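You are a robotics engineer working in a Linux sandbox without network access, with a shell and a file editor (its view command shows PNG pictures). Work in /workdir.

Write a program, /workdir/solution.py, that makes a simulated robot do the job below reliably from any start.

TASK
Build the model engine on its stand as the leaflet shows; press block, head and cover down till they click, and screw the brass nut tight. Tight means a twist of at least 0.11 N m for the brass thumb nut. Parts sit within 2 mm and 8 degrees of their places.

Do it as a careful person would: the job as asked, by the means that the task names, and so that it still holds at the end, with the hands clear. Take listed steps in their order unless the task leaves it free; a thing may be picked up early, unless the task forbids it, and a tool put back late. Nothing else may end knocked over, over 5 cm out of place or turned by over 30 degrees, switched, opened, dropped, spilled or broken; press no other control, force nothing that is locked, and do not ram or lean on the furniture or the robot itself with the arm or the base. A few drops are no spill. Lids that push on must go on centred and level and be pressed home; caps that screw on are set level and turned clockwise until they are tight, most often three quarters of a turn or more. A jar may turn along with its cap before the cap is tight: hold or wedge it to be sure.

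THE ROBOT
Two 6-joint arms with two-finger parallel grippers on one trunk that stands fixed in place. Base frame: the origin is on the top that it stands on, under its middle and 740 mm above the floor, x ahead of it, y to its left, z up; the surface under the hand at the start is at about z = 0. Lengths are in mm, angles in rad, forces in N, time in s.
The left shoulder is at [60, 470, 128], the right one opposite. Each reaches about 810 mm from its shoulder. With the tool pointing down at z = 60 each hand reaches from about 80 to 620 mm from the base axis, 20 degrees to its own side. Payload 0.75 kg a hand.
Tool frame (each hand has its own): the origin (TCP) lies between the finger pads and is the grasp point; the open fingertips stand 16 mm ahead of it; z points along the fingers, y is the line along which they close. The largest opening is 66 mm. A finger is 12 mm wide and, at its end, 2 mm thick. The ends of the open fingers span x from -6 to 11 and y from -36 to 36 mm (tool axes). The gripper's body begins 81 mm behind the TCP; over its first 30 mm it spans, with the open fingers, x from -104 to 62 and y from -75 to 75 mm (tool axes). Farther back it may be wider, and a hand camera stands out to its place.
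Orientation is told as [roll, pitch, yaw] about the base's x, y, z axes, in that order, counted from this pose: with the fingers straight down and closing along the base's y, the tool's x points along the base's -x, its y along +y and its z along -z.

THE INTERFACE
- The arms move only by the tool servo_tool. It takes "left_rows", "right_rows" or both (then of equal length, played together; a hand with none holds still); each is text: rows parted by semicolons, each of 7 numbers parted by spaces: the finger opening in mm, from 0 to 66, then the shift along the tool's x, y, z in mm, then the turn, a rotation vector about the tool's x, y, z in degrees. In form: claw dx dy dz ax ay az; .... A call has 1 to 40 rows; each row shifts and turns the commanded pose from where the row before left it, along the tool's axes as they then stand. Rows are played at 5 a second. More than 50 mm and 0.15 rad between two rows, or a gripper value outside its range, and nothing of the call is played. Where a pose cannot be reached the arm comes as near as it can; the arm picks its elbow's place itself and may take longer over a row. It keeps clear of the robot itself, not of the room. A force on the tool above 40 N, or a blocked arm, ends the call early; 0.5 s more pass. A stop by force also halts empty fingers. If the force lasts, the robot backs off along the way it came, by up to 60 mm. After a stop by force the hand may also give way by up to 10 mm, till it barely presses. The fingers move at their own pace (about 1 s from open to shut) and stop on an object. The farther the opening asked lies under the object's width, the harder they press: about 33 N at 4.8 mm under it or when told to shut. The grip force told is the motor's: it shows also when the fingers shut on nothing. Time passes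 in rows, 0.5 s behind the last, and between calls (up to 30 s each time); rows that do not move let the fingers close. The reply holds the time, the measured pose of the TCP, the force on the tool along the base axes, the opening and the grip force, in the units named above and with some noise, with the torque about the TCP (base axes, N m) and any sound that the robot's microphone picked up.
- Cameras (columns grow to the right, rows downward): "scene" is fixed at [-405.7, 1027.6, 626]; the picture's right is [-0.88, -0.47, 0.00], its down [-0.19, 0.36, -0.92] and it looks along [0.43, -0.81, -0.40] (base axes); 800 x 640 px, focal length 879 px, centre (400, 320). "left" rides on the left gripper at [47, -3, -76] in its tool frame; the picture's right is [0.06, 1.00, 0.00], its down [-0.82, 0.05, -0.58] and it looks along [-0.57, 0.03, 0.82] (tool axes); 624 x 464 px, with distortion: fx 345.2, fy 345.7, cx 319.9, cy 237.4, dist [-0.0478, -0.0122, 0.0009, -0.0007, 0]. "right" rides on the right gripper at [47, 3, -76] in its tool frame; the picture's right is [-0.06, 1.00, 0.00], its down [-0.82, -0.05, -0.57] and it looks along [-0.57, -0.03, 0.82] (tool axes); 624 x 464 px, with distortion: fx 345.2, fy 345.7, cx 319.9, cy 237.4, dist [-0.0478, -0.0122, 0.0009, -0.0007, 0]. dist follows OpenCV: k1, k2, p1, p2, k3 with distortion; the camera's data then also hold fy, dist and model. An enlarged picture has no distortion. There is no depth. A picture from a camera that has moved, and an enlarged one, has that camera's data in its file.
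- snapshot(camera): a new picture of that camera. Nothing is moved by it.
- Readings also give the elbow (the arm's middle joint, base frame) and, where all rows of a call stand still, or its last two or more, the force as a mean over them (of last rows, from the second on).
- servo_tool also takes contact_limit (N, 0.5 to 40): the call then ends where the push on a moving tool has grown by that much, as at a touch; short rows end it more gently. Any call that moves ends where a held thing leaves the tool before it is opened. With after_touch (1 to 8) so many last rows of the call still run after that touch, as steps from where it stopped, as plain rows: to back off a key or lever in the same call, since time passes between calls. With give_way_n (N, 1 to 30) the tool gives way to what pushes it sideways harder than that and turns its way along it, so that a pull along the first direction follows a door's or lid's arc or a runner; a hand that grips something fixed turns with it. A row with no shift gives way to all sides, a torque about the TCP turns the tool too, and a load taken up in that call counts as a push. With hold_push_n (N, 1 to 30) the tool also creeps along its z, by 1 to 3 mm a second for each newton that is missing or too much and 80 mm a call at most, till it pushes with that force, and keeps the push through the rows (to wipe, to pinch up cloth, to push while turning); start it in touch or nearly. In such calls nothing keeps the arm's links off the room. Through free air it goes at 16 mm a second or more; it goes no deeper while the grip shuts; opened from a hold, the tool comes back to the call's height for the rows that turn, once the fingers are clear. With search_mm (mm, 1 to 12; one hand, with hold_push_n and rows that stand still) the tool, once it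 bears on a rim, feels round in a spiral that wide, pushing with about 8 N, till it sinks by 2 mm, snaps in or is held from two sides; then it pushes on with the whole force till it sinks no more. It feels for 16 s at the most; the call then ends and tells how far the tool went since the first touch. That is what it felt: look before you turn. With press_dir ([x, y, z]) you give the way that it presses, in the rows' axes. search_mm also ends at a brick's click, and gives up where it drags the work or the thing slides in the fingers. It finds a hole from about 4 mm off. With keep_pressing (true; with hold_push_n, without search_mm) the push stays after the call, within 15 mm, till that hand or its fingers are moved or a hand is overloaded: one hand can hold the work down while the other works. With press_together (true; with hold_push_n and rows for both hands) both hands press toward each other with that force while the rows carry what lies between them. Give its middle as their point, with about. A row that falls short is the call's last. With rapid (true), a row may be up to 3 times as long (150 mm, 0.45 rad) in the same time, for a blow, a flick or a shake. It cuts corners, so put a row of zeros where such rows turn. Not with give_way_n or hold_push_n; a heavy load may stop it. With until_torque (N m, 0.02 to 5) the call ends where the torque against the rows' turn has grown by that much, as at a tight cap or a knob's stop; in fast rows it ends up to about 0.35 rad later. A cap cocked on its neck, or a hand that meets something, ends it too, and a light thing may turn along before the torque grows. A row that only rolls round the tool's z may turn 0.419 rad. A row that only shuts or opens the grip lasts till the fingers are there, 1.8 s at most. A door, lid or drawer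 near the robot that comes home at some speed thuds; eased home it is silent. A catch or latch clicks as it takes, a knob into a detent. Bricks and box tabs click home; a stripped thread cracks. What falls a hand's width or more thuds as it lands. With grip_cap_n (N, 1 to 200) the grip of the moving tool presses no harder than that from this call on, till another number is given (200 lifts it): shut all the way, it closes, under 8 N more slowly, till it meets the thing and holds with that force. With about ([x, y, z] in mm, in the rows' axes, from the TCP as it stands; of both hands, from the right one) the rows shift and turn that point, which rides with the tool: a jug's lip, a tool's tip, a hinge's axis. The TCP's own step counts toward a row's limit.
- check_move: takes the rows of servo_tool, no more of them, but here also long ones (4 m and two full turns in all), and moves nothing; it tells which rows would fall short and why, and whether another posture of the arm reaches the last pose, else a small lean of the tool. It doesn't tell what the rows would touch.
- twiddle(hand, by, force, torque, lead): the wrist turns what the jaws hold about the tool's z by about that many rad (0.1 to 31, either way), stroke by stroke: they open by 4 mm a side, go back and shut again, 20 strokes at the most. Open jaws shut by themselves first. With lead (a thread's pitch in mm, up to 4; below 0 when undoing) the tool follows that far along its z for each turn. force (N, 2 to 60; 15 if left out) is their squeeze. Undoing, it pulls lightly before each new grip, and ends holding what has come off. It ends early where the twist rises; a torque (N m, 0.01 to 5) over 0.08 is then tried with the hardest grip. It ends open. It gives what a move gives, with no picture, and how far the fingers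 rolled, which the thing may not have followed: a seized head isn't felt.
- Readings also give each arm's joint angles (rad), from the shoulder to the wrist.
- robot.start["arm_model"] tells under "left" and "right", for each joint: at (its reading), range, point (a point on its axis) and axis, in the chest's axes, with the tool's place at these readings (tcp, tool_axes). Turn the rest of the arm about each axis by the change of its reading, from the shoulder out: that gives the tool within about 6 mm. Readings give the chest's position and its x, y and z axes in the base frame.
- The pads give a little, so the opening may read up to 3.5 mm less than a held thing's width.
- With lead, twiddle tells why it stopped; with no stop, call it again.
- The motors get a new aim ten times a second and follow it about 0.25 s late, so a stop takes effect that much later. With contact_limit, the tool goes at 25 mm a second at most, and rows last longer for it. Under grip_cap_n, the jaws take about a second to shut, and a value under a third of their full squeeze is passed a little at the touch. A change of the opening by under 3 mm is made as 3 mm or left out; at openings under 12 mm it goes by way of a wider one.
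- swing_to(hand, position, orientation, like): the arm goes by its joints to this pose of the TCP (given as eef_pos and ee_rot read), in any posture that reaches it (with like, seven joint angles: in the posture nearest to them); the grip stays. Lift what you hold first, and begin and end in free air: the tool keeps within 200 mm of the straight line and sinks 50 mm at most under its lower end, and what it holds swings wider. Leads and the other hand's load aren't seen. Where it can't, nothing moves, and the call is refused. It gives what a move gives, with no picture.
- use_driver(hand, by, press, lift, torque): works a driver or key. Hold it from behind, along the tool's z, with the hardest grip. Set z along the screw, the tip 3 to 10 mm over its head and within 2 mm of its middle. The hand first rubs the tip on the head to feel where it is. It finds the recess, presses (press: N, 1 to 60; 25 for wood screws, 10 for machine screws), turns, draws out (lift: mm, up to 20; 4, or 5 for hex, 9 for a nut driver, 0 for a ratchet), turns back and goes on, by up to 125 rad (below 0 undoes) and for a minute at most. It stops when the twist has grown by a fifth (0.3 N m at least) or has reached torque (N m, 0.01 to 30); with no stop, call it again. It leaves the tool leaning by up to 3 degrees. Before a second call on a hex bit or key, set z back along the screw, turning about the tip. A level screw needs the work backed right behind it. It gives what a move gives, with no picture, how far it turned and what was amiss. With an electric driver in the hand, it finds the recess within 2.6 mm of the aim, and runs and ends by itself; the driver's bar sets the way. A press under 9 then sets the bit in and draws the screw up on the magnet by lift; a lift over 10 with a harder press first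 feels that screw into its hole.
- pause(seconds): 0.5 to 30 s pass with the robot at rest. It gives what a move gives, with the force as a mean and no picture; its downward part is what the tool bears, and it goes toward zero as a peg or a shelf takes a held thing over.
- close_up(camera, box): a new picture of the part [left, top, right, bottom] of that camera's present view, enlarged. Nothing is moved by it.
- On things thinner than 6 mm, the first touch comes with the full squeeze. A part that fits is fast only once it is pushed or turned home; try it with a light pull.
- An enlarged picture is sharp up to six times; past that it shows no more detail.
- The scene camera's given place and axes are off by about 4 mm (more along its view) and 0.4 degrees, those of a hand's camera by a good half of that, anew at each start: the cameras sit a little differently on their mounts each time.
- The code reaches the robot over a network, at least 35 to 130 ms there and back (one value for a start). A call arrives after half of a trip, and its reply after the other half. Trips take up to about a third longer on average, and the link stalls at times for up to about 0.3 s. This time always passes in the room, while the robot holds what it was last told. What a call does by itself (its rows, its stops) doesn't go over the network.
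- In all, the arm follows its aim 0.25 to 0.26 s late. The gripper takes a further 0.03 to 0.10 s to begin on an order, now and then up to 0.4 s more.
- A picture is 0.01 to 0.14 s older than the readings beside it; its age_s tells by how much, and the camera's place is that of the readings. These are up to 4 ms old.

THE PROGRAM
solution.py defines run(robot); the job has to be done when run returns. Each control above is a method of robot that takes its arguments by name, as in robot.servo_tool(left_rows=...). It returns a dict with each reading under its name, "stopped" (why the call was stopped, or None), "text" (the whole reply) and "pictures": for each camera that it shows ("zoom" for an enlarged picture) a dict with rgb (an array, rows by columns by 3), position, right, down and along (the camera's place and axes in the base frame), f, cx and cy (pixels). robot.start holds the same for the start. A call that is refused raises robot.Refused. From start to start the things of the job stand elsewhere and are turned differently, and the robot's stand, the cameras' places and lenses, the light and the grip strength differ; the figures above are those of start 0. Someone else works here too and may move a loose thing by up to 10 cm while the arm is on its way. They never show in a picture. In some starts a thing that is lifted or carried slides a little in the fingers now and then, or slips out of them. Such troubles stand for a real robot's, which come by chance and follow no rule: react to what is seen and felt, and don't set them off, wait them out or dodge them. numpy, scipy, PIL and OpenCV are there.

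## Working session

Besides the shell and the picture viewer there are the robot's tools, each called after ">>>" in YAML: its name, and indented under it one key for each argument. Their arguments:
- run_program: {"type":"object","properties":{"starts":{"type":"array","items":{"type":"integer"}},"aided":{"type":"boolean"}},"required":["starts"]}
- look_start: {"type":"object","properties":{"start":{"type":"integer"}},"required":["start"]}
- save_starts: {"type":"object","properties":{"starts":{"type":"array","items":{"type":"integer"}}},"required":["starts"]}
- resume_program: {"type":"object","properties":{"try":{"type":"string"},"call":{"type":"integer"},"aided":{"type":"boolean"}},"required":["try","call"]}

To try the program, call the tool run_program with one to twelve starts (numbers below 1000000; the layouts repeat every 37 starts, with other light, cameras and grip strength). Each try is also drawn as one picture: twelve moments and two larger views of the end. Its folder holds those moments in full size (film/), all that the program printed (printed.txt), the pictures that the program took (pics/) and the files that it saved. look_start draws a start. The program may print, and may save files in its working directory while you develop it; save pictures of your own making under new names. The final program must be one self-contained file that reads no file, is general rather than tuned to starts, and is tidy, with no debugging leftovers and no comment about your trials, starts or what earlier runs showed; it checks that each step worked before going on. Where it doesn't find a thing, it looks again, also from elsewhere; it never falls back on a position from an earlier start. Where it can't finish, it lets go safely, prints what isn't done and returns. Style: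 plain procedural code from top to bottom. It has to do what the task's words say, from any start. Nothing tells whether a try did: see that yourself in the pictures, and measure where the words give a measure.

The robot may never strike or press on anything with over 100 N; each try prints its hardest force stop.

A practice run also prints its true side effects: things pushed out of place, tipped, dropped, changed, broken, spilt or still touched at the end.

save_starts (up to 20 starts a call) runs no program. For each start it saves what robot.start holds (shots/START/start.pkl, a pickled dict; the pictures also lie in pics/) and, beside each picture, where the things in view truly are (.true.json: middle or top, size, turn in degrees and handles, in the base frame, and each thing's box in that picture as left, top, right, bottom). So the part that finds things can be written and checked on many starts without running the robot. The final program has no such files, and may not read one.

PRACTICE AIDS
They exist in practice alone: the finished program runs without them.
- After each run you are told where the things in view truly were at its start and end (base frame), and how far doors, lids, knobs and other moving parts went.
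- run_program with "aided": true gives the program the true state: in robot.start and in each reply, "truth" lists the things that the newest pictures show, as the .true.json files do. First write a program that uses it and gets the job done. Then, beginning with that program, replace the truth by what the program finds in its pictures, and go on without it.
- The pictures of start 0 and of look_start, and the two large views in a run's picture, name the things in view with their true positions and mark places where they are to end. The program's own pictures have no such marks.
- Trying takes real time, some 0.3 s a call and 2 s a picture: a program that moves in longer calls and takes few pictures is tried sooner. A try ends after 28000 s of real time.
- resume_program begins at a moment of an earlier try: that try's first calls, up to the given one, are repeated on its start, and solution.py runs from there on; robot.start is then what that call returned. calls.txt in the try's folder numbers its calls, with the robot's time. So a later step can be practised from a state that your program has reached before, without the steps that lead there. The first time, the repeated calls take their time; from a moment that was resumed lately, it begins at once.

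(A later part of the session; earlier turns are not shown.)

```bash
cd /workdir && cat src/60_find.py src/75_look.py
```

```text
# ---------------------------------------------------------------------------------------------------------------------
# Finding parts
# ---------------------------------------------------------------------------------------------------------------------

# How much a pixel's colour (columns, PLAIN to DARK) speaks for a paint (rows, PLAIN to STEEL).
LIKES = np.array([[0, 0, 0, 0, 0, 0, 0, 0, 0, 0, 0]] * 4 + [
    [0, -4, -4, -4, 4, -4, -4, -4, -1, -2, 2],
    [0, -4, -4, 1, -4, 4, 2, -4, -4, 0, 1],
    [0, -4, -3, 2, -4, 2, 4, -4, 0, 0, 0],
    [0, -4, -3, -1, -4, -4, -4, 4, 3, -2, -2],
    [0, -3, -2, 0, -4, -4, 0, 3, 4, 0, 0],
    [0, -4, -3, -1, -4, -4, -2, -2, -1, 4, 2],
    [0, -3, -4, 0, -4, -4, -4, -4, -2, 2, 4],
    [0, -3, -3, -1, -2, -2, -2, -2, -1, 4, 3]]) / 4

# For each part: its main paint, and the middle of its main body.
HEARTS = dict(block=(BLUE, 33), cover=(RED, 14), head=(GREY, 12), crank=(DARK, 0), cleaner=(GREY, 0), cam=(BRASS, 72),
              piston=(GREY, 12), nut=(BRASS, 2), boot=(YELLOW, 5))
# The colours of the things that are plain enough for other parts to be made out against them.
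BACKDROPS = dict(mat=[], plinth=[BROWN, RED, ORANGE], block=[BLUE], cover=[BROWN, RED, ORANGE])
BEARINGS = unit(DICE.normal(size=(400, 3)))


def showing(form):
    """For each bearing: the area that each skin point shows, and whether its halo point lies beside the outline."""
    if not hasattr(form, "shows"):
        P, normals, areas = form.skin[:500, :3], form.skin[:500, 3:6], form.skin[:500, 6]
        form.halo = P + normals * (3 + form.radius / 12)
        form.shows = np.maximum(BEARINGS @ normals.T, 0) * areas * [
            pierce(form.solids, P + 0.3 * normals, P + 500 * way, -0.2).min(0) == 1 for way in BEARINGS]
        form.beside = np.array([pierce(form.solids, form.halo - 500 * way, form.halo + 500 * way, 2).min(0) == 1
                                for way in BEARINGS])
    return form


def paints_at(view, P):
    """The colours seen at these points; PLAIN where they are out of sight."""
    x, y = np.moveaxis(np.rint(project(view, P)).astype(int), -1, 0)
    height, width = view.paints.shape
    index = (y * width + x) * ((x >= 0) & (x < width) & (y >= 0) & (y < height))
    return view.paints.ravel()[index] * (index > 0) * ((P - view.T[:3, 3]) @ view.T[:3, 2] < view.depth.ravel()[index])


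def without(view, things):
    """The view with the things' depth noted. Backdrops count as bare mat in it, and the other things are blanked."""
    height, width = view.paints.shape
    eye, rays = view.T[:3, 3], 1500 * sight(view, np.mgrid[1:width:3, 1:height:3].T)
    view = moved(view, view.T)
    for thing in [*things, *view.screens]:
        if thing.kind != "room":
            share = open_share(eye + rays, eye, [thing], 0 if thing.kind == "mat" else 2)
            depth = np.where(share < 1, share * (rays @ view.T[:3, 2]), 1500).reshape(-1, (width + 1) // 3)
            depth = cv2.resize(np.float32(depth), (width, height), interpolation=cv2.INTER_NEAREST)
            view.depth = np.minimum(view.depth, depth + 2)
            own = np.isin(view.paints, BACKDROPS.get(thing.kind, range(BROWN, STEEL))) & (depth < 1500)
            view.paints = np.where(own, GREEN if thing.kind in BACKDROPS else PLAIN, view.paints)
    return view


def likeness(kind, poses, views, count=500):
    """How well each pose accounts for the colours in the views, 1 at best; and how much of the part shows at all."""
    form = showing(SHAPES[kind])
    P, halo = apply(poses, form.skin[:count, :3]), apply(poses, form.halo[:count])
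    normals, paints = form.skin[:count, 3:6], form.skin[:count, 7].astype(int)
    liked, shown = np.zeros((2, len(poses)))
    for view in views:
        way = unit(view.T[:3, 3] - poses[:, :3, 3])
        sharpness = np.minimum(1.2 * view.focal[0] / norm(view.T[:3, 3] - poses[:, :3, 3], axis=1), 1.5) ** 3
        bearing = np.einsum("ni,nij->nj", way, poses[:, :3, :3])
        nearest = np.argmax(bearing @ BEARINGS.T, 1)
        mirrors_ground = (paints == STEEL) & (2 * (bearing @ normals.T) * (poses[:, 2, :3] @ normals.T) < way[:, 2:])
        areas = form.shows[nearest, :count] * np.where(mirrors_ground, 0.1, 1) * sharpness[:, None]
        beside = form.beside[nearest, :count]
        seen, around = np.zeros((2, *areas.shape), int)
        seen[areas > 0], around[beside] = paints_at(view, P[areas > 0]), paints_at(view, halo[beside])
        spill = np.sum(LIKES[HEARTS[kind][0], around] > 0.4, 1) / (beside.sum(1) + 1)
        liked += np.sum(areas * LIKES[paints, seen], 1) - 0.7 * spill * np.sum(areas * (seen > 0), 1)
        shown += np.sum(areas * (seen > 0), 1)
    buried = P[..., 2] + 2 < np.where((abs(P[..., 0]) < MAT[0]) & (abs(P[..., 1]) < MAT[1]), 0, TABLE)
    return liked / (shown + form.shows[:, :count].sum(1).mean()) - buried.mean(1), shown


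def part_gaps(kind, poses, things, count=300):
    """For each thing and each pose, the gap between it and the part."""
    skin = apply(poses, SHAPES[kind].skin[:count, :3])
    return gaps(skin, np.zeros(skin.shape[1]), things)


BOXES = ("block", "head", "cover")


def restings(kind, places):
    """Poses, drawn at random, in which the part might rest with its heart near one of the places."""
    count = len(places)
    R = rot(DICE.normal(0, 0.1, (count, 3))) @ rot(DICE.uniform(0, 2 * np.pi, (count, 1)) * Z)
    rolls = DICE.choice([1] if kind in ("crank", "cam") else [0, 0, 0, 0.5, 1, 1, 2, 3], (count, 1))
    return pose(R @ rot(rolls * np.pi / 2 * X), places) @ shift(0, 0, -HEARTS[kind][1])


def lookalikes(kind, T):
    """The pose, and those that might be taken for it."""
    heart = shift(0, 0, HEARTS[kind][1])
    if kind in BOXES:
        turns = [turn(Z * np.pi * j) @ turn(X * np.pi * k / 2) for j in (0, 1) for k in range(0, 4, 2 - (kind == "block"))]
    elif kind == "cam":
        turns = [turn(Z * np.pi * k / 5) for k in range(10)]
    elif kind == "cleaner":
        turns = [turn(X * np.pi * (T[2, 2] < 0))]
    else:
        turns = [np.eye(4), turn(X * np.pi)]
    poses = T @ heart @ np.array(turns) @ inv(heart)
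    if kind == "crank":
        poses = np.vstack([poses @ shift(0, 0, along) for along in (0, -4.5, 4.5, -14, 14)])
    if kind in ("piston", "boot"):
        axes = np.array([Z, -Z, *[rot(Z * k * np.pi / 7) @ unit(X + k % 2 * Z) for k in range(14)]])
        poses = np.vstack([poses[:1], pose(swing(Z, axes), point(T, heart[:3, 3])) @ inv(heart)])
    return poses


def colour_fit(kind, T, views, doubt, rounds):
    heart = shift(0, 0, HEARTS[kind][1])
    return climb(lambda at: likeness(kind, at @ inv(heart), views, 160)[0], T @ heart, doubt, rounds, 54) @ inv(heart)


def refine(kind, poses, views, things):
    """Improves the poses by their colours and the better ones by their edges, and gives the best."""
    radius = SHAPES[kind].radius
    doubt = spread(1.5 + radius / 30, min(0.3, 6 / radius))
    views = sorted(views, key=lambda view: -likeness(kind, poses, [view], 60)[1].sum() * view.focal[0]
                   / norm(view.T[:3, 3] - poses[0, :3, 3]))[:5]
    poses = np.array([*poses, *[colour_fit(kind, T, views, doubt, 4) for T in poses]])
    matches = likeness(kind, poses, views)[0]
    results = [fit_thing(kind, T, views, doubt / 2, things, 32) for T in poses[matches >= matches.max() - 0.15]]
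    for found in results:
        found.match = max(likeness(kind, found.T[None], views)[0][0], 0)
        afloat = max(part_gaps(kind, found.T[None], things).min(), 0)
        found.worth = found.match * found.share / (1 + (afloat / 6) ** 2)
    return max(results, key=lambda found: found.worth * found.support)


def votes(views, places, paint):
    seen = np.array([paints_at(view, places) for view in views])
    return LIKES[paint, seen].sum(0) / (np.sum(seen > 0, 0) + 1)


def sightings(kind, views, things, places):
    """Poses near any of the places at which the colours suggest a part of this kind."""
    paint, heart, radius = HEARTS[kind][0], Z * HEARTS[kind][1], SHAPES[kind].radius
    places = places[votes(views, places, paint) > 0.4]
    circle = rot(np.arange(12)[:, None] * np.pi / 6 * Z) @ X * (radius + 8)
    places = places[votes(views, places[:, None] + circle, paint).clip(0).mean(1) < 0.25]
    if not len(places):
        return []
    _, cell, crowd = np.unique(places[:, :2] // 20, axis=0, return_inverse=True, return_counts=True)
    odds = votes(views, places, paint) ** 3 / (crowd[cell] + 3)
    poses = restings(kind, DICE.normal(DICE.choice(places, 8000, p=odds / odds.sum()), 2 + 3 * (kind == "piston")))
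    poses = poses[np.argsort(-likeness(kind, poses, views, 50)[0])[:600]]
    solid = [thing for thing in things if thing.kind != "mat"]
    scores = likeness(kind, poses, views, 200)[0] * (part_gaps(kind, poses, solid, 40).min(0) > -8)
    seeds = []
    while len(seeds) < 6 and scores.max() > 0.05:
        T = poses[scores.argmax()]
        scores[norm(point(poses, heart) - point(T, heart), axis=1) < min(radius, 25)] = 0
        seeds.append(colour_fit(kind, T, views, spread(3 if kind == "cam" else radius / 7, min(0.3, 10 / radius)), 7))
    return seeds


def find(kind, views, things, seeds):
    """The likeliest pose of the part that any of the seeds leads to."""
    if not seeds:
        return Record(T=np.eye(4), worth=0.0, match=0.0, share=0.0)
    scores = likeness(kind, np.array(seeds), views)[0]
    best = max((refine(kind, T[None], views, things) for T in np.array(seeds)[scores >= scores.max() - 0.2]),
               key=lambda found: found.worth)
    for _ in range(3):
        before, best = best, refine(kind, lookalikes(kind, best.T), views, things)
        if best.worth < 1.15 * before.worth:
            break
    return best


def right_way_round(T, views, things):
    """The cover's pose, turned about if need be. Its notches tell: they are less red than the wall between them."""
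    poses, notched = T @ turn(np.pi * Z * [[0], [1]]), np.zeros(2)
    for k, view in itertools.product((0, 1), views):
        eye, P = view.T[:3, 3], apply(poses[k], [(66, s * y, z) for y in (14, 4) for s in SIDES for z in (6, 9, 12)])
        pixels, facing = project(view, P), unit(eye - P[0]) @ poses[k, :3, 0]
        notch, wall = (sample(view.rgb, pixels) @ (1, -1, 0)).reshape(2, -1).mean(1)
        dbg('notch', k, '%.2f %.0f %.0f' % (facing, notch, wall))
        if facing > 0.25 and wall > 5 and sample(view.free, pixels).all() and not hidden(P, eye, things).any():
            notched[k] += facing * np.clip(0.7 - notch / wall, -0.3, 0.3)
    if np.ptp(notched) < 0.03:
        raise Setback("it is not clear which way round the cover lies")
    return poses[notched.argmax()]


def find_leaflet(leaflet, views):
    guesses = [shift(x, 0, 0) @ leaflet.T for x in range(-75, 76, 15)]
    fits = [fit_thing("leaflet", T, views, spread((7, 6, 0.3), (0.002, 0.002, 0.025))) for T in guesses]
    leaflet.T = max(fits, key=lambda found: found.support * found.share).T


# ---------------------------------------------------------------------------------------------------------------------
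# Keeping track of where everything is. A landmark is a thing whose pose is settled; a seat, a pose on the sump.
# ---------------------------------------------------------------------------------------------------------------------

STEPS = [("crank", ALONG), ("block", FLAT), *[("piston", shift(x, 0, 42)) for x in BORES], ("head", shift(0, 0, 66)),
         *[("cam", shift(0, y, 99) @ ALONG) for y in (14, -14)], ("cover", shift(0, 0, 90)),
         *[("boot", shift(x, 0, 120.4)) for x in BORES], ("cleaner", shift(0, 58, 103)), ("nut", shift(0, 58, 116.5))]
WORKSPACE = np.array([(-490, -330), (490, 270)])


def make_thing(kind, T, landmark=False, seat=None):
    return Record(kind=kind, T=T, landmark=landmark, seat=seat, astray=False, turned=0.0)


def centre(thing):
    return point(thing.T, SHAPES[thing.kind].middle)


def loose(things, kind=None):
    return [thing for thing in things if thing.kind in HEARTS and not thing.landmark and kind in (None, thing.kind)]


def engine(things):
    """The stand and the parts that are home on it."""
    return [thing for thing in things if thing.landmark and thing.seat is not None]


def on_engine(things, seat):
    return engine(things)[0].T @ seat


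def track_engine(things, views):
    """Finds anew where the engine stands, for it may slide on the mat."""
    parts = engine(things)

    def observe(T):
        shown = [moved(part, T @ part.seat) for part in parts]
        return [(view, marks_in(view, shown, others(things, *parts))) for view in views]

    for reach in 2, 12:
        found = fit(observe, parts[0].T, spread((reach, reach, 0.01), (1e-5, 1e-5, reach / 150)))
        dbg('engine %.2f %d' % (found.share, found.support), offset(SUMP, found.T)[[0, 1, 5]] * [1, 1, 1000])
        if found.share > 0.45 and found.support > 50:
            for part in parts:
                part.T = found.T @ part.seat
            return


def note_strays(things, views):
    """Marks the loose parts that the views do not show where they were."""
    for thing in loose(things):
        if thing.seat is None and likeness(thing.kind, thing.T[None], views)[0][0] < -0.15:
            clear = [without(view, others(things, thing)) for view in views]
            thing.astray = likeness(thing.kind, thing.T[None], clear)[0][0] < -0.15
            dbg('stray?', thing.kind, thing.T[:3, 3], thing.astray)


def take_stock(things, views, low, high):
    """Strikes out the strays, and finds the missing parts between the two corners."""
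    note_strays(things, views)
    things[:] = [thing for thing in things if not thing.astray]
    views = [without(view, things) for view in views]
    atop = apply(on_engine(things, FLAT), DICE.uniform((-75, -35, 0), (75, 85, 135), (8000, 3)))
    places = np.vstack([DICE.uniform((*low, -6), (*high, 55), (150000, 3)), atop])
    room = gaps(places[:, None], np.zeros(1), things, 60.0).min(0)
    places = places[(room > 2) & (room < 56)]
    for kind in HEARTS if views else ():
        wanted, untried = sum(step[0] == kind for step in STEPS), places
        for _ in range(wanted + 2):
            if sum(thing.kind == kind for thing in things) < wanted:
                found = find(kind, views, things, sightings(kind, views, things, untried))
                dbg('stock', kind, found.T[:3, 3], np.array([found.worth, found.match, found.share]))
                if found.worth > 0.1 and found.share > 0.3:
                    things.append(make_thing(kind, found.T))
                    views = [without(view, things[-1:]) for view in views]
                elif kind == "piston":
                    untried = untried[norm(untried - found.T[:3, 3], axis=1) > 20]


def floor_spots(things, low, high):
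    spots = DICE.uniform((*low, 5), (*high, 5), (400, 3))
    return spots[~hidden(spots, np.array([0, -60, 500]), [one for one in things if one.kind not in HEARTS])]


def search(arms, near=None):
    """Looks for the parts anew: round one place, or all over the table."""
    things = arms[0].things
    if near is None:
        spots = np.vstack([floor_spots(things, *WORKSPACE), floor_spots(things, -MAT - 40, MAT + 40)])
        take_stock(things, survey(arms, spots, 14, 320), *WORKSPACE)
    else:
        corners = np.clip(near[:2] + [[-150], [150]], *WORKSPACE)
        lookers = arms if abs(near[0]) < 110 else [arms[int(near[0] > 0)]]
        take_stock(things, survey(lookers, floor_spots(things, *corners), 6, 300), *corners)


def set_up(robot):
    """Gives the two arms. They share one list of things, in which the fixed ones stand at a guess."""
    things = [make_thing("robot", ROUGH_BASE), make_thing("leaflet", shift(0, 175, TABLE)), make_thing("room", FLAT),
              make_thing("mat", FLAT, True), make_thing("plinth", SUMP, True, FLAT), make_thing("sump", SUMP, True, FLAT)]
    arms = [make_arm(robot, hand, things) for hand in ("left", "right")]
    for arm, other in zip(arms, arms[::-1]):
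        arm.other = other
        mount_camera(arm)
    return arms


def get_bearings(arms):
    """Finds the mat, the leaflet, the stand and the parts. Tells whether the mat was to be seen."""
    trunk, leaflet, *_ = things = arms[0].things
    inner = floor_spots(things, -MAT - 40, MAT + 40)
    views = survey(arms, inner, 4, 400)
    trunk.T = shift(*np.mean([arm.error[:3] for arm in arms], 0)) @ ROUGH_BASE
    views += survey(arms[::-1], np.vstack([inner, floor_spots(things, *WORKSPACE)]), 10, 340)
    if len(views) < 6:
        return False
    find_leaflet(leaflet, views)
    track_engine(things, views)
    take_stock(things, views, *WORKSPACE)
    return True


def mat_in_view(arm, q):
    """How well the camera would see the mat from each posture, 1 at best."""
    eyes = tool_pose(arm, q) @ arm.eye.T
    rays = sight(moved(arm.eye, np.eye(4)), np.mgrid[30:624:80, 20:150:60].T) @ np.swapaxes(eyes[:, :3, :3], 1, 2)
    ground = eyes[:, None, :2, 3] + rays[..., :2] * eyes[:, None, 2:3, 3] / np.maximum(-rays[..., 2:], 0.01)
    return np.minimum(2 * (abs(ground) < MAT).all(-1).mean(1), 1)


def prospects(arm, q, thing, screens):
    """How good a look at the part each posture gives, and the way from the part to the camera."""
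    skin = apply(thing.T, SHAPES[thing.kind].skin[:30, :3])
    eyes = (tool_pose(arm, q) @ arm.eye.T)[:, :3, 3]
    shown = np.array([1 - hidden(skin, eye, screens).mean() for eye in eyes])
    return 2 * shown / (shown.max() + 0.01) + mat_in_view(arm, q) - rows_to(arm, q) / 60, unit(eyes - centre(thing))


def look_at(arm, thing):
    """A wide and an enlarged view of the part from where the hand is, once the hand's true pose is known."""
    wide = picture(arm)
    located = locate(arm, wide)
    close = picture(arm, centre(thing), 1.15 * SHAPES[thing.kind].radius + 10)
    return Record(located=located, wide=wide, close=without(close, others(arm.things, thing)))


def look_round(arm, thing):
    """Enlarged views of the part from two sides. The wide ones serve to check on all the rest."""
    looks = []
    for _ in range(2):
        q = outlooks(arm, np.tile(centre(thing), (600, 1)), 190 + SHAPES[thing.kind].radius, 90)[:60]
        if not len(q):
            raise Setback(f"the {arm.hand} camera cannot get at the {thing.kind}")
        worth, ways = prospects(arm, q, thing, others(arm.things, thing))
        worth += sum(np.minimum(angle(ways, unit(look.wide.T[:3, 3] - centre(thing))), 0.9) for look in looks)
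        if thing.kind == "cover" and not looks:
            worth += 3 * np.minimum(abs(ways @ thing.T[:3, 0]), 0.65)  # Only its ends tell which way round it is.
        travel(arm, q[np.argmax(worth + np.minimum(angle(ways, Z), 0.7))])
        looks.append(look_at(arm, thing))
    wide = [look.wide for look in looks if look.located]
    note_strays(others(arm.things, thing), wide)
    if thing.seat is not None:
        track_engine(arm.things, wide)
    return [look.close for look in looks]


def examine(arms, thing):
    """Finds a loose part anew, from close by."""
    thing.astray, things = True, others(arms[0].things, thing)
    views = look_round(arms[int(centre(thing)[0] > 0)], thing)
    places = DICE.normal(point(thing.T, Z * HEARTS[thing.kind][1]), 12, (4000, 3))
    found = find(thing.kind, views, things, [thing.T, *sightings(thing.kind, views, things, places)])
    dbg('examine', thing.kind, np.array([found.match, found.share, found.support, found.T[2, 2]]), found.T[:3, 3], offset(thing.T, found.T)[:3])
    show('ex', views, moved(thing, found.T))
    if found.match < 0.15 or found.share < 0.33 or found.share + found.match / 2 < 0.55:
        raise Setback(f"the {thing.kind} is not where it was")
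    thing.T, thing.astray = found.T, False
    if thing.kind == "cover":
        thing.T = right_way_round(thing.T, views, things)


def refit(thing, guesses, pivot, doubt, views, things):
    """Fits the part to the edges in the views from each guess at its pose, turning it about the pivot (its own frame)."""
    heart, screens = shift(*pivot), others(things, thing)

    def observe(T):
        return [(view, marks_in(view, [moved(thing, T @ inv(heart))], screens)) for view in views]

    for _ in range(2 if thing.kind == "cam" else 1):  # A camshaft may have rolled, and its lobes with it.
        found = max((fit(observe, T @ heart, doubt, starts=48) for T in guesses), key=lambda one: one.support * one.share)
        found.T = found.T @ inv(heart)
        guesses = lookalikes(thing.kind, found.T)
    dbg('refit', thing.kind, len(views), '%.2f %d' % (found.share, found.support), offset(thing.T @ heart, found.T @ heart) * MR)
    show('fit', views, moved(thing, found.T))
    return found
```

```bash
cd /workdir && cat src/70_plan.py src/80_hand.py
```

```text
# ---------------------------------------------------------------------------------------------------------------------
# Choosing a grip that suits both where a part lies and where it is to go
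# ---------------------------------------------------------------------------------------------------------------------

FLAT, ALONG = np.eye(4), turn(Y * np.pi / 2)


def grips(spot, width, leans, cost=0.0, headings=(0,)):
    """Tool poses with the pads at a spot of the part, leaning from its axis by any angle between the two (degrees).

    What is thin may also be taken with the very tips.
    """
    angles = np.radians(np.linspace(*leans, 1 + round((leans[1] - leans[0]) / 11)))
    turns = [leaning(heading, lean) for heading in headings for lean in np.unique([angles, -angles])]
    return [Record(tool=pose(R, spot - R @ (PAD + Z * back)), width=width, cost=cost + back / 2)
            for R in turns for back in ((0, 2.5) if width < 20 else (0,))]


def box_grips(places, height):
    return [grip for x in places for grip in grips((x, 0, height), 54, (0, 44), abs(x) / 20, (0, np.pi))]


def shaft_grips(width, balance, places):
    return [grip for z in places for grip in grips((0, 0, z), width, (57, 123), abs(z - balance) / 10)]


GRIPS = dict(
    crank=shaft_grips(27, -12, (-34.5, -21.5, -6.5, 6.5, 21.5)),
    block=box_grips((-35, 0, 35), 52),
    piston=grips((0, 0, 17), 23, (0, 77)) + grips((0, 0, 11), 23, (90, 170)) + grips((0, 0, -17), 10, (90, 180), 2),
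    head=box_grips((-33, 33), 14),
    cam=grips((0, 0, 0), 7, (90, 90), -2) + grips((0, 0, 28), 7, (90, 90), -2) + shaft_grips(10, 14, (-14, 14, 42)),
    cover=box_grips((-35, 0, 35), 17),
    boot=grips((0, 0, 6), 14, (0, 77)) + grips((0, 0, 3), 14, (90, 170)) + grips((0, 0, -9.5), 8, (90, 180), 3),
    cleaner=grips((0, 0, 1.5), 50, (0, 110)),
    nut=grips((0, 0, 2.5), 26, (0, 99)) + grips((0, 0, -0.5), 26, (110, 176)))

# squeeze: the hardest grip (N) that a part is given; shafts are brittle, and the air cleaner is paper.
# entry: how high over its seat it first meets the engine. drop: how high over its seat it is let go.
# feet: its points that have to find their places. rests: how it may be set down on the mat.
PINS = [(-61, -19, 0), (61, -19, 0)]
FITS = dict(
    crank=Record(squeeze=12, entry=14, drop=0, feet=[(0, 0, -61), (0, 0, 61)], rests=[ALONG]),
    block=Record(squeeze=200, entry=10, drop=0, feet=PINS, rests=[FLAT]),
    piston=Record(squeeze=20, entry=23, drop=17, feet=[(0, 0, 1)], rests=[ALONG]),
    head=Record(squeeze=200, entry=10, drop=0, feet=PINS, rests=[FLAT]),
    cam=Record(squeeze=12, entry=12, drop=0, feet=[(0, 0, -55), (0, 0, 55)], rests=[ALONG]),
    cover=Record(squeeze=200, entry=16, drop=0, feet=PINS, rests=[FLAT]),
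    boot=Record(squeeze=20, entry=11, drop=0, feet=[(0, 0, -12)], rests=[ALONG]),
    cleaner=Record(squeeze=6, entry=28, drop=1, feet=[(0, 0, -7)], rests=[FLAT]),
    nut=Record(squeeze=6, entry=15, drop=11, feet=[(0, 0, -6)], rests=[FLAT, ALONG]))


def spins(kind, T):
    """The poses that come to the same thing for this part. For a round one, the first has its y axis level."""
    if kind in BOXES:
        return T[None]
    level = pose(rot(Z * np.arctan2(T[1, 2], T[0, 2])) @ rot(Y * angle(T[:3, 2], Z)), T[:3, 3])
    return level @ turn(np.arange(32)[:, None] * np.pi / 16 * Z)


def strain(arm, tools, width, things):
    """How hard it is to work at each tool pose and to get away from it: for the joints, and for want of room."""
    poses = tools.reshape(-1, 4, 4)
    costs = np.full(len(poses), np.inf)
    index = np.flatnonzero(poses[:, 2, 2] < -0.25)
    if len(index):
        T = poses[index]
        q = posture(arm, np.stack([T, T @ shift(0, 0, -15), T @ shift(0, 0, -40), shift(0, 0, 50) @ T]))
        slack = np.where(np.ptp(q, axis=0).max(-1) < 0.7, leeway(arm, q).min(0), -1)
        able = slack > 0
        if able.any():
            room = np.array([hand_gaps(arm, stage[able], min(width, 66), things) for stage in q]).min((0, 1))
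            costs[index[able]] = (0.1 / (slack[able] + 0.03) + 2 * (1 + T[able, 2, 2])
                                  + 2 * np.exp(-room / 6) + 8 * np.exp(np.minimum(-room, 50)))
    return costs.reshape(tools.shape[:-2])


def efforts(arms, kind, T, spare, things):
    """For each arm and grip: the least strain of holding the part at this pose, and the tool's pose for it."""
    widths = np.array([grip.width for grip in GRIPS[kind]])
    tools = spins(kind, T) @ np.array([[grip.tool] for grip in GRIPS[kind]])
    costs = np.zeros((len(arms), *tools.shape[:2]))
    for (table, arm), width in itertools.product(zip(costs, arms), set(widths)):
        table[widths == width] = strain(arm, tools[widths == width], width + 2 * spare, things)
    return costs.min(2), tools[np.arange(len(tools)), costs.argmin(2)]


def clear_places(thing, things, rests, count):
    """Poses, turned every which way, in which the part could be set down on a free patch of the mat nearby."""
    form, places = SHAPES[thing.kind], []
    standing = [one for one in others(things, thing) if one.kind != "room"]
    for k in range(count):
        T = turn(Z * 2.4 * k) @ rests[k % len(rests)]
        skin = apply(T, form.skin[:, :3])
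        spots = DICE.uniform(-MAT + 15 - skin.min(0)[:2], MAT - 15 - skin.max(0)[:2], (400, 2))
        poses = pose(p=np.c_[spots, np.full(400, -skin[:, 2].min())]) @ T
        room = part_gaps(thing.kind, poses, standing, 120).min(0)
        best = np.argmax(room - norm(spots - DICE.normal(thing.T[:2, 3], 15 * k), axis=1) / 25)
        if room[best] > 3:
            places.append(poses[best])
    return places


def plan(arms, thing, goal, rests=()):
    """The best way to take the part to the goal, or else to one of the rests, from where it can be taken on."""
    kind, things, spares = thing.kind, others(arms[0].things, thing), (6, 3.5)
    takes, tools = zip(*[efforts(arms, kind, thing.T, spare, things) for spare in spares])
    takes = np.array(takes) + [grip.cost for grip in GRIPS[kind]] + 8 / np.reshape(spares, (2, 1, 1))
    puts = [np.inf + takes[0] if goal is None else efforts(arms, kind, shift(0, 0, FITS[kind].drop) @ goal, 2, things)[0]]
    for rest in rests:
        between = efforts(arms, kind, rest, 6, things)[0]
        puts.append(between + 4 + min((between + puts[0]).min(), 25))
    costs = np.array(puts)[:, None] + takes
    option, spare, side, k = np.unravel_index(costs.argmin(), costs.shape)
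    width = GRIPS[kind][k].width
    return Record(cost=costs.min(), arm=arms[side], take=tools[spare][side, k], width=width,
                  opening=width + 2 * spares[spare], rest=[None, *rests][option])


# ---------------------------------------------------------------------------------------------------------------------
# Handling a part
# ---------------------------------------------------------------------------------------------------------------------

def reach_for(arm, thing, take, opening):
    """Brings the open fingers to the part, with a last look on the way."""
    grip = inv(thing.T) @ take
    travel(arm, posture(arm, take @ shift(0, 0, -40)))
    views = [look_at(arm, thing).close]
    found = refit(thing, [thing.T], grip[:3, 3], spread((1.2, 1.2, 0.5), (0.008, 0.008, 0.02)), views, arm.things)
    if found.share + likeness(thing.kind, found.T[None], views)[0][0] / 2 < 0.48:
        raise Setback(f"the {thing.kind} has moved")
    thing.T, take = found.T, found.T @ grip
    set_claw(arm, opening)
    for back, pace, within in (16, 0.25, 1.3), (0, 0.15, 0.8):
        slide(arm, take @ shift(0, 0, -back), pace)
        settle(arm, take @ shift(0, 0, -back), [PAD], within)
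    dbg('take', offset(tool_pose(arm), take) * MR)


def grasp(arm, thing, hold, width):
    """Shuts the fingers on the part and lifts it."""
    set_claw(arm, 0, grip_cap_n=FITS[thing.kind].squeeze)
    dbg('width', arm.width, arm.reply[arm.hand + '_grip_force'])
    if abs(arm.width + 1 - width) > 4:
        raise Setback(f"the fingers missed the {thing.kind}")
    arm.held, arm.hold, arm.span = thing, hold, arm.width
    slide(arm, shift(0, 0, 45) @ tool_pose(arm), 0.2)


def pick(thing, way):
    meant = inv(way.take) @ thing.T
    reach_for(way.arm, thing, way.take, way.opening)
    miss = offset(meant, inv(tool_pose(way.arm)) @ thing.T)
    grasp(way.arm, thing, nudge(meant, miss * [1, 0, 1, 0, 1, 0]), way.width)


def hook_block(arms, block):
    """Takes up the block where it lies on its side, too wide for the fingers, and tells which arm has it.

    One finger reaches into a bore and tips the block up, till the other can shut on the wall beside that bore.
    """
    up, things, ways = np.sign(block.T[2, 1]), others(arms[0].things, block), []
    edge = block.T @ shift(0, -27 * up, 0)
    for arm, x, heading, slant in itertools.product(arms, BORES[1:3], (0, np.pi), np.linspace(0.55, 1.05, 6)):
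        R = rot(-up * slant * X) @ leaning(heading, 0)
        rim = np.array([x, 7.5 * up, 66])
        take = block.T @ pose(R, rim - R @ (2.5, -33 * up * np.sign(R[1, 1]), 3))
        tipped = edge @ turn(-up * np.r_[np.linspace(0, slant - 0.5, 4), slant][:, None] * X) @ inv(edge) @ block.T
        arc = pose(p=point(tipped[:-1], rim) - point(block.T, rim)) @ take
        cost = strain(arm, arc, 66, things).max() + 3 * slant - part_gaps("block", shift(0, 0, 5) @ tipped, things).min() / 4
        grip = pose(leaning(heading, 0), (x, 18 * up, 57) - leaning(heading, 0) @ PAD)
        ways.append(Record(cost=cost, arm=arm, arc=arc, hold=inv(grip), slant=slant))
    way = min(ways, key=lambda one: one.cost)
    dbg('HOOK', way.cost, way.arm.hand, way.slant)
    if way.cost > 60:
        raise Setback("there is no room to tip the block up")
    reach_for(way.arm, block, way.arc[0], 66)
    start = tool_pose(way.arm)
    follow(way.arm, posture(way.arm, start @ inv(way.arc[0]) @ way.arc[1:]), 0.08, free=False)
    grasp(way.arm, block, way.hold, 18)
    return way.arm


def watch(arm, thing):
    """Brings the camera to where it sees, from the side, the part that the other hand holds."""
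    targets, screens = np.tile(centre(thing), (1500, 1)), body(arm.other)
    q = outlooks(arm, targets, DICE.uniform(260, 460, (1500, 1)), 110, (-1.0, -0.3))
    q = q[hand_gaps(arm, q, 66, screens, 90.0).min(0) > 80][:80]
    if len(q):
        worth, ways = prospects(arm, q, thing, others(arm.things, thing) + screens)
        sidelong = np.minimum(abs(ways @ tool_pose(arm.other)[:3, 1]), 0.7)
        with contextlib.suppress(Setback):
            travel(arm, q[np.argmax(worth + 3 * sidelong - ways[:, 2])], beside=True)


def check_hold(arm):
    """Measures how the part sits in the fingers, with both cameras: it may have slid."""
    thing, pad = arm.held, tool_pose(arm) @ shift(*PAD)
    looks = [look_at(arm, thing), look_at(arm.other, thing)]
    views = [look.close for look in looks[:1 + looks[1].located]]
    pivot = point(inv(arm.hold), PAD)
    guesses = pad @ turn(Y * np.array([[0], [-0.22], [0.22], [-0.44], [0.44]])) @ inv(pad) @ thing.T
    found = refit(thing, guesses, pivot, spread((2.5, 0.6, 2.5), (0.02, 0.08, 0.02), pad[:3, :3]), views, arm.things)
    if found.share < 0.3:
        raise Setback(f"it is not clear how the {thing.kind} sits in the fingers")
    thing.T, arm.hold = found.T, inv(tool_pose(arm)) @ found.T


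def placings(arm, goal):
    """The tool poses that put the held part at the goal, and the strain of each."""
    tools = spins(arm.held.kind, goal) @ inv(arm.hold)
    return tools, strain(arm, tools, arm.width + 5, others(arm.things, arm.held))


def aligned(arm, goal, tool):
    """The tool's pose, near the given one, at which the held part is at the goal."""
    if arm.held.kind in BOXES:
        return goal @ inv(arm.hold)
    R = (tool @ arm.hold)[:3, :3]
    return pose(swing(R[:, 2], goal[:3, 2]) @ R, goal[:3, 3]) @ inv(arm.hold)


def lower(arm, goal, entry):
    """Lines the held part up, so high over the goal, and lets it down. Tells whether it got there."""
    tool, feet = aligned(arm, goal, tool_pose(arm)), apply(arm.hold, FITS[arm.held.kind].feet)
    settle(arm, shift(0, 0, entry + 2) @ tool, feet)
    for height in np.linspace(entry - 3, -2, 2 + entry // 10):
        through = follow(arm, [trim(arm, shift(0, 0, height) @ tool, feet)[1]], 0.06, free=False)
        left = offset(tool, tool_pose(arm))[2]
        dbg('down', height, offset(tool, tool_pose(arm)) * MR, arm.reply[arm.hand + '_ft_force'][2], arm.reply['stopped'] or '', arm.reply.get('heard', ''))
        if not through or left > height + 5.8:
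            return False
    if left < 1.2:
        return True
    check_hold(arm)
    feet = FITS[arm.held.kind].feet
    dbg('high', (apply(arm.held.T, feet) - apply(goal, feet)).ravel())
    return (apply(arm.held.T, feet) - apply(goal, feet))[:, 2].max() < 5.5


def let_go(arm):
    arm.held = None
    set_claw(arm, arm.width + 5.5)
    slide(arm, tool_pose(arm) @ shift(0, 0, -40), 0.2)
    set_claw(arm, 66)


def put(arm, goal, entry):
    """Takes the held part to the goal, which it starts to enter from so high, and lets go."""
    tools, costs = placings(arm, goal)
    dbg('put', costs.min())
    if costs.min() > 60:
        raise Setback(f"the {arm.held.kind} cannot be put there as it is held")
    tool = tools[np.argmin(costs + rows_to(arm, posture(arm, tools)) / 30)]
    travel(arm, posture(arm, shift(0, 0, entry + 30) @ tool))
    watch(arm.other, arm.held)
    check_hold(arm)
    settle(arm, shift(0, 0, entry + 30) @ aligned(arm, goal, tool), [PAD], 3)
    for stray in 0, 0, 0.8, 1.2, 1.5:
        tool = aligned(arm, goal, tool)
        if strain(arm, tool, arm.width + 3, others(arm.things, arm.held)) > 100:
            break
        slide(arm, shift(0, 0, entry + 7) @ tool, 0.2)
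        check_hold(arm)
        if lower(arm, shift(*stray * unit(DICE.normal(size=2)), 0) @ goal, entry):
            return let_go(arm)
    slide(arm, shift(0, 0, entry + 20) @ tool_pose(arm), 0.2)
    raise Setback(f"the {arm.held.kind} does not go in")


def set_aside(arm):
    """Puts the held part down on a free patch of the mat: the way it rests best, or else as the grip allows."""
    kind = arm.held.kind
    for rests in FITS[kind].rests, [turn(Y * np.pi / 4 * (kind not in BOXES))], [pose(arm.held.T[:3, :3])]:
        places = clear_places(arm.held, arm.things, rests, 24)
        costs = [placings(arm, place)[1].min() for place in places]
        if min(costs, default=np.inf) < 30:
            return put(arm, places[np.argmin(costs)], 4)
    raise Setback(f"there is no room to put the {arm.held.kind} down")


# ---------------------------------------------------------------------------------------------------------------------
# Pressing and screwing
# ---------------------------------------------------------------------------------------------------------------------

# How high over a part's origin the fingertips press on it, and how far apart.
TOPS = dict(crank=(13.6, 11), block=(66, 38), piston=(23, 0), head=(24, 40), cam=(3.5, 0), cover=(28.6, 28), boot=(13, 0))
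TIGHT = 0.16  # N m: the twist asked for, and enough over it to make up for the readings' noise.
FREE_THREAD = 36.75  # The stud takes six turns of the nut; for this much of them it runs free of the air cleaner.


def press(arms, thing):
    """Presses on the part's top with the fingertips, ever harder, till it is down. Tells whether it clicked."""
    top, width = TOPS[thing.kind]
    down = -np.inf if thing.kind in BOXES else on_engine(arms[0].things, thing.seat)[2, 3] + top + 1.6
    headings = np.arange(0, 2 * np.pi, np.pi if thing.kind in BOXES else np.pi / 6)
    R = on_engine(arms[0].things, FLAT)[:3, :3] @ leaning(*np.meshgrid(headings, (-0.2, 0, 0.2))).reshape(-1, 3, 3)
    tools = pose(R, thing.T[:3, 3] + Z * top - R @ TIP)
    costs = np.array([strain(arm, shift(0, 0, 4) @ tools, width, arm.things) for arm in arms])
    side, k = np.unravel_index(costs.argmin(), costs.shape)
    arm, tool = arms[side], tools[k]
    dbg('touch', arm.hand, costs.min(), tool[:3, 2])
    if costs.min() > 200:
        raise Setback("there is no room for the fingers to press")
    travel(arm, posture(arm, tool @ shift(0, 0, -40)))
    locate(arm, picture(arm))
    set_claw(arm, width)
    slide(arm, shift(0, 0, 7) @ tool, 0.2)
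    settle(arm, shift(0, 0, 5) @ tool, [TIP], 0.9)
    slide(arm, shift(0, 0, -1) @ tool, 0.06, free=False)
    rest = arm.aim
    for force in (10, 17, 23, 28, 33, 38) if thing.kind in BOXES else (10, 17, 23, 28):
        through = push(arm, rest, force)
        clicked = "snap" in arm.reply.get("heard", "")
        dbg('press', force, tool_pose(arm)[:3, 3], arm.reply.get('heard', ''), arm.reply['stopped'] or '', arm.reply[arm.hand + '_ft_force'])
        if clicked or not through or point(tool_pose(arm), TIP)[2] < down:
            break
    push(arm, rest, 0)
    let_go(arm)
    return clicked


def straddle(arms, spot):
    """Brings the open fingers of the handier arm over the nut, nearly upright, and tells which arm that is.

    A straight elbow makes the hand's height unsteady, so a slight lean is worth while to bend it.
    """
    R = leaning(*np.meshgrid(np.arange(24) * np.pi / 12, np.linspace(-0.16, 0.16, 9))).reshape(-1, 3, 3)
    tools, costs = pose(R, spot + 15 * Z - R @ PAD), []
    for arm in arms:
        q = posture(arm, tools)
        cost = 60 * angle(R[:, :, 2], -Z) ** 2 + 3 / (q[:, 2] - 0.15) + (q[:, 5] / 1.8) ** 8 - mat_in_view(arm, q)
        costs.append(np.where(leeway(arm, q) > 0, cost, np.inf))
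    if np.min(costs) == np.inf:
        raise Setback("the nut is out of reach")
    side, k = np.unravel_index(np.argmin(costs), np.shape(costs))
    arm = arms[side]
    dbg('SCREW', arm.hand, np.min(costs), tools[k, :3, 2], posture(arm, tools[k]))
    travel(arm, posture(arm, tools[k]) + (0, -0.1, 0.08, 0, 0.02, 0))
    locate(arm, picture(arm))
    set_claw(arm, 35)
    slide(arm, tools[k], 0.15)
    settle(arm, shift(0, 0, -4) @ tools[k], [PAD], 1.5)
    return arm


def rolled(arm, spot, roll):
    """Postures that lead to this roll with the pads at the spot. The shoulder, which sticks, has no part in it."""
    q = np.c_[np.tile(arm.q[:5], (7, 1)), np.linspace(arm.q[5], roll, 8)[1:]]
    q[:, 2:5] += (spot - point(tool_pose(arm, q), PAD)) @ inv(sweeps(arm, PAD)[2:5])
    return q


def feel_nut(arm, spot):
    """Moves the spot after the nut, which has centred the shut fingers on itself."""
    if arm.width < 22:
        raise Setback("the fingers have missed the nut")
    tool = tool_pose(arm)
    spot[:2] += 0.7 * tool[:2, 1] * ((point(tool, PAD) - spot)[:2] @ tool[:2, 1])


def grip_nut(arm, spot, roll):
    """Opens the fingers, rolls them back and shuts them on the nut, too lightly to rock the engine."""
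    set_claw(arm, 35)
    for _ in range(6):
        follow(arm, rolled(arm, spot, roll), 0.9)
        if norm((point(tool_pose(arm), PAD) - spot) / (1.3, 1.3, 2.5)) < 1:
            break
    set_claw(arm, 0, grip_cap_n=3)
    feel_nut(arm, spot)


def turn_nut(arm, spot, by):
    """Turns the nut clockwise, and gives the twist that the wrist then bears."""
    aims = rolled(arm, spot - Z, arm.q[5] + by) + arm.bias
    aims[:, :2] = arm.aim[:2]
    play(arm, paced(arm, [arm.aim, *aims], 0.9))
    torques = [reply[arm.hand + "_torque"] for reply in (arm.reply, arm.robot.pause(seconds=0.5))]
    dbg('turn %.2f'%by, 'w', arm.width, (point(tool_pose(arm), PAD) - spot).round(1), 'tw %.2f'%(-np.mean(torques, 0) @ read_pose(arm.reply, arm.hand)[:3, 2]), arm.reply.get('heard') or '', (arm.reply['stopped'] or '')[28:42], [(*map(int, t['centre']), int(t['yaw'])) for t in LOG.robot.truth if 'nut' in t['name']], [int(t['yaw']) for t in LOG.robot.truth if 'boot' in t['name']])
    return -np.mean(torques, 0) @ read_pose(arm.reply, arm.hand)[:3, 2]


def twist_nut(arm, spot, idle):
    """Turns the nut on in small steps with a firm grip. Tells whether the twist has grown well over the idle one."""
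    for cap in 8, 16, 200:
        set_claw(arm, 0, grip_cap_n=cap)
    feel_nut(arm, spot)
    start, twist = arm.q[5], 0.0
    for _ in range(16):
        twist = turn_nut(arm, spot, min(TIGHT + 0.07 - twist, 0.2)) - idle
        if twist > TIGHT or arm.q[5] - start > (1.7 if twist > 0.05 else 0.92):
            break
    for cap in 12, 7, 5, 3:
        set_claw(arm, 0, grip_cap_n=cap)
    return twist > TIGHT


def screw(arms, nut):
    """Runs the nut down with light strokes, and does the last bit with firm ones. Tells whether it is tight."""
    spot = point(on_engine(arms[0].things, nut.seat), 5 * Z)
    arm = straddle(arms, spot)
    middle, idle = arm.q[5], [0.04]
    while nut.turned < FREE_THREAD - 0.1:
        stroke = min(2.1, FREE_THREAD - nut.turned)
        grip_nut(arm, spot, middle - 1.05)
        nut.turned += stroke
        idle.append(turn_nut(arm, spot, stroke))
        feel_nut(arm, spot)
    for _ in range(10):
        grip_nut(arm, spot, middle - 0.52)
        if twist_nut(arm, spot, np.clip(np.median(idle), 0.03, 0.08)):
            return True
    return False
```

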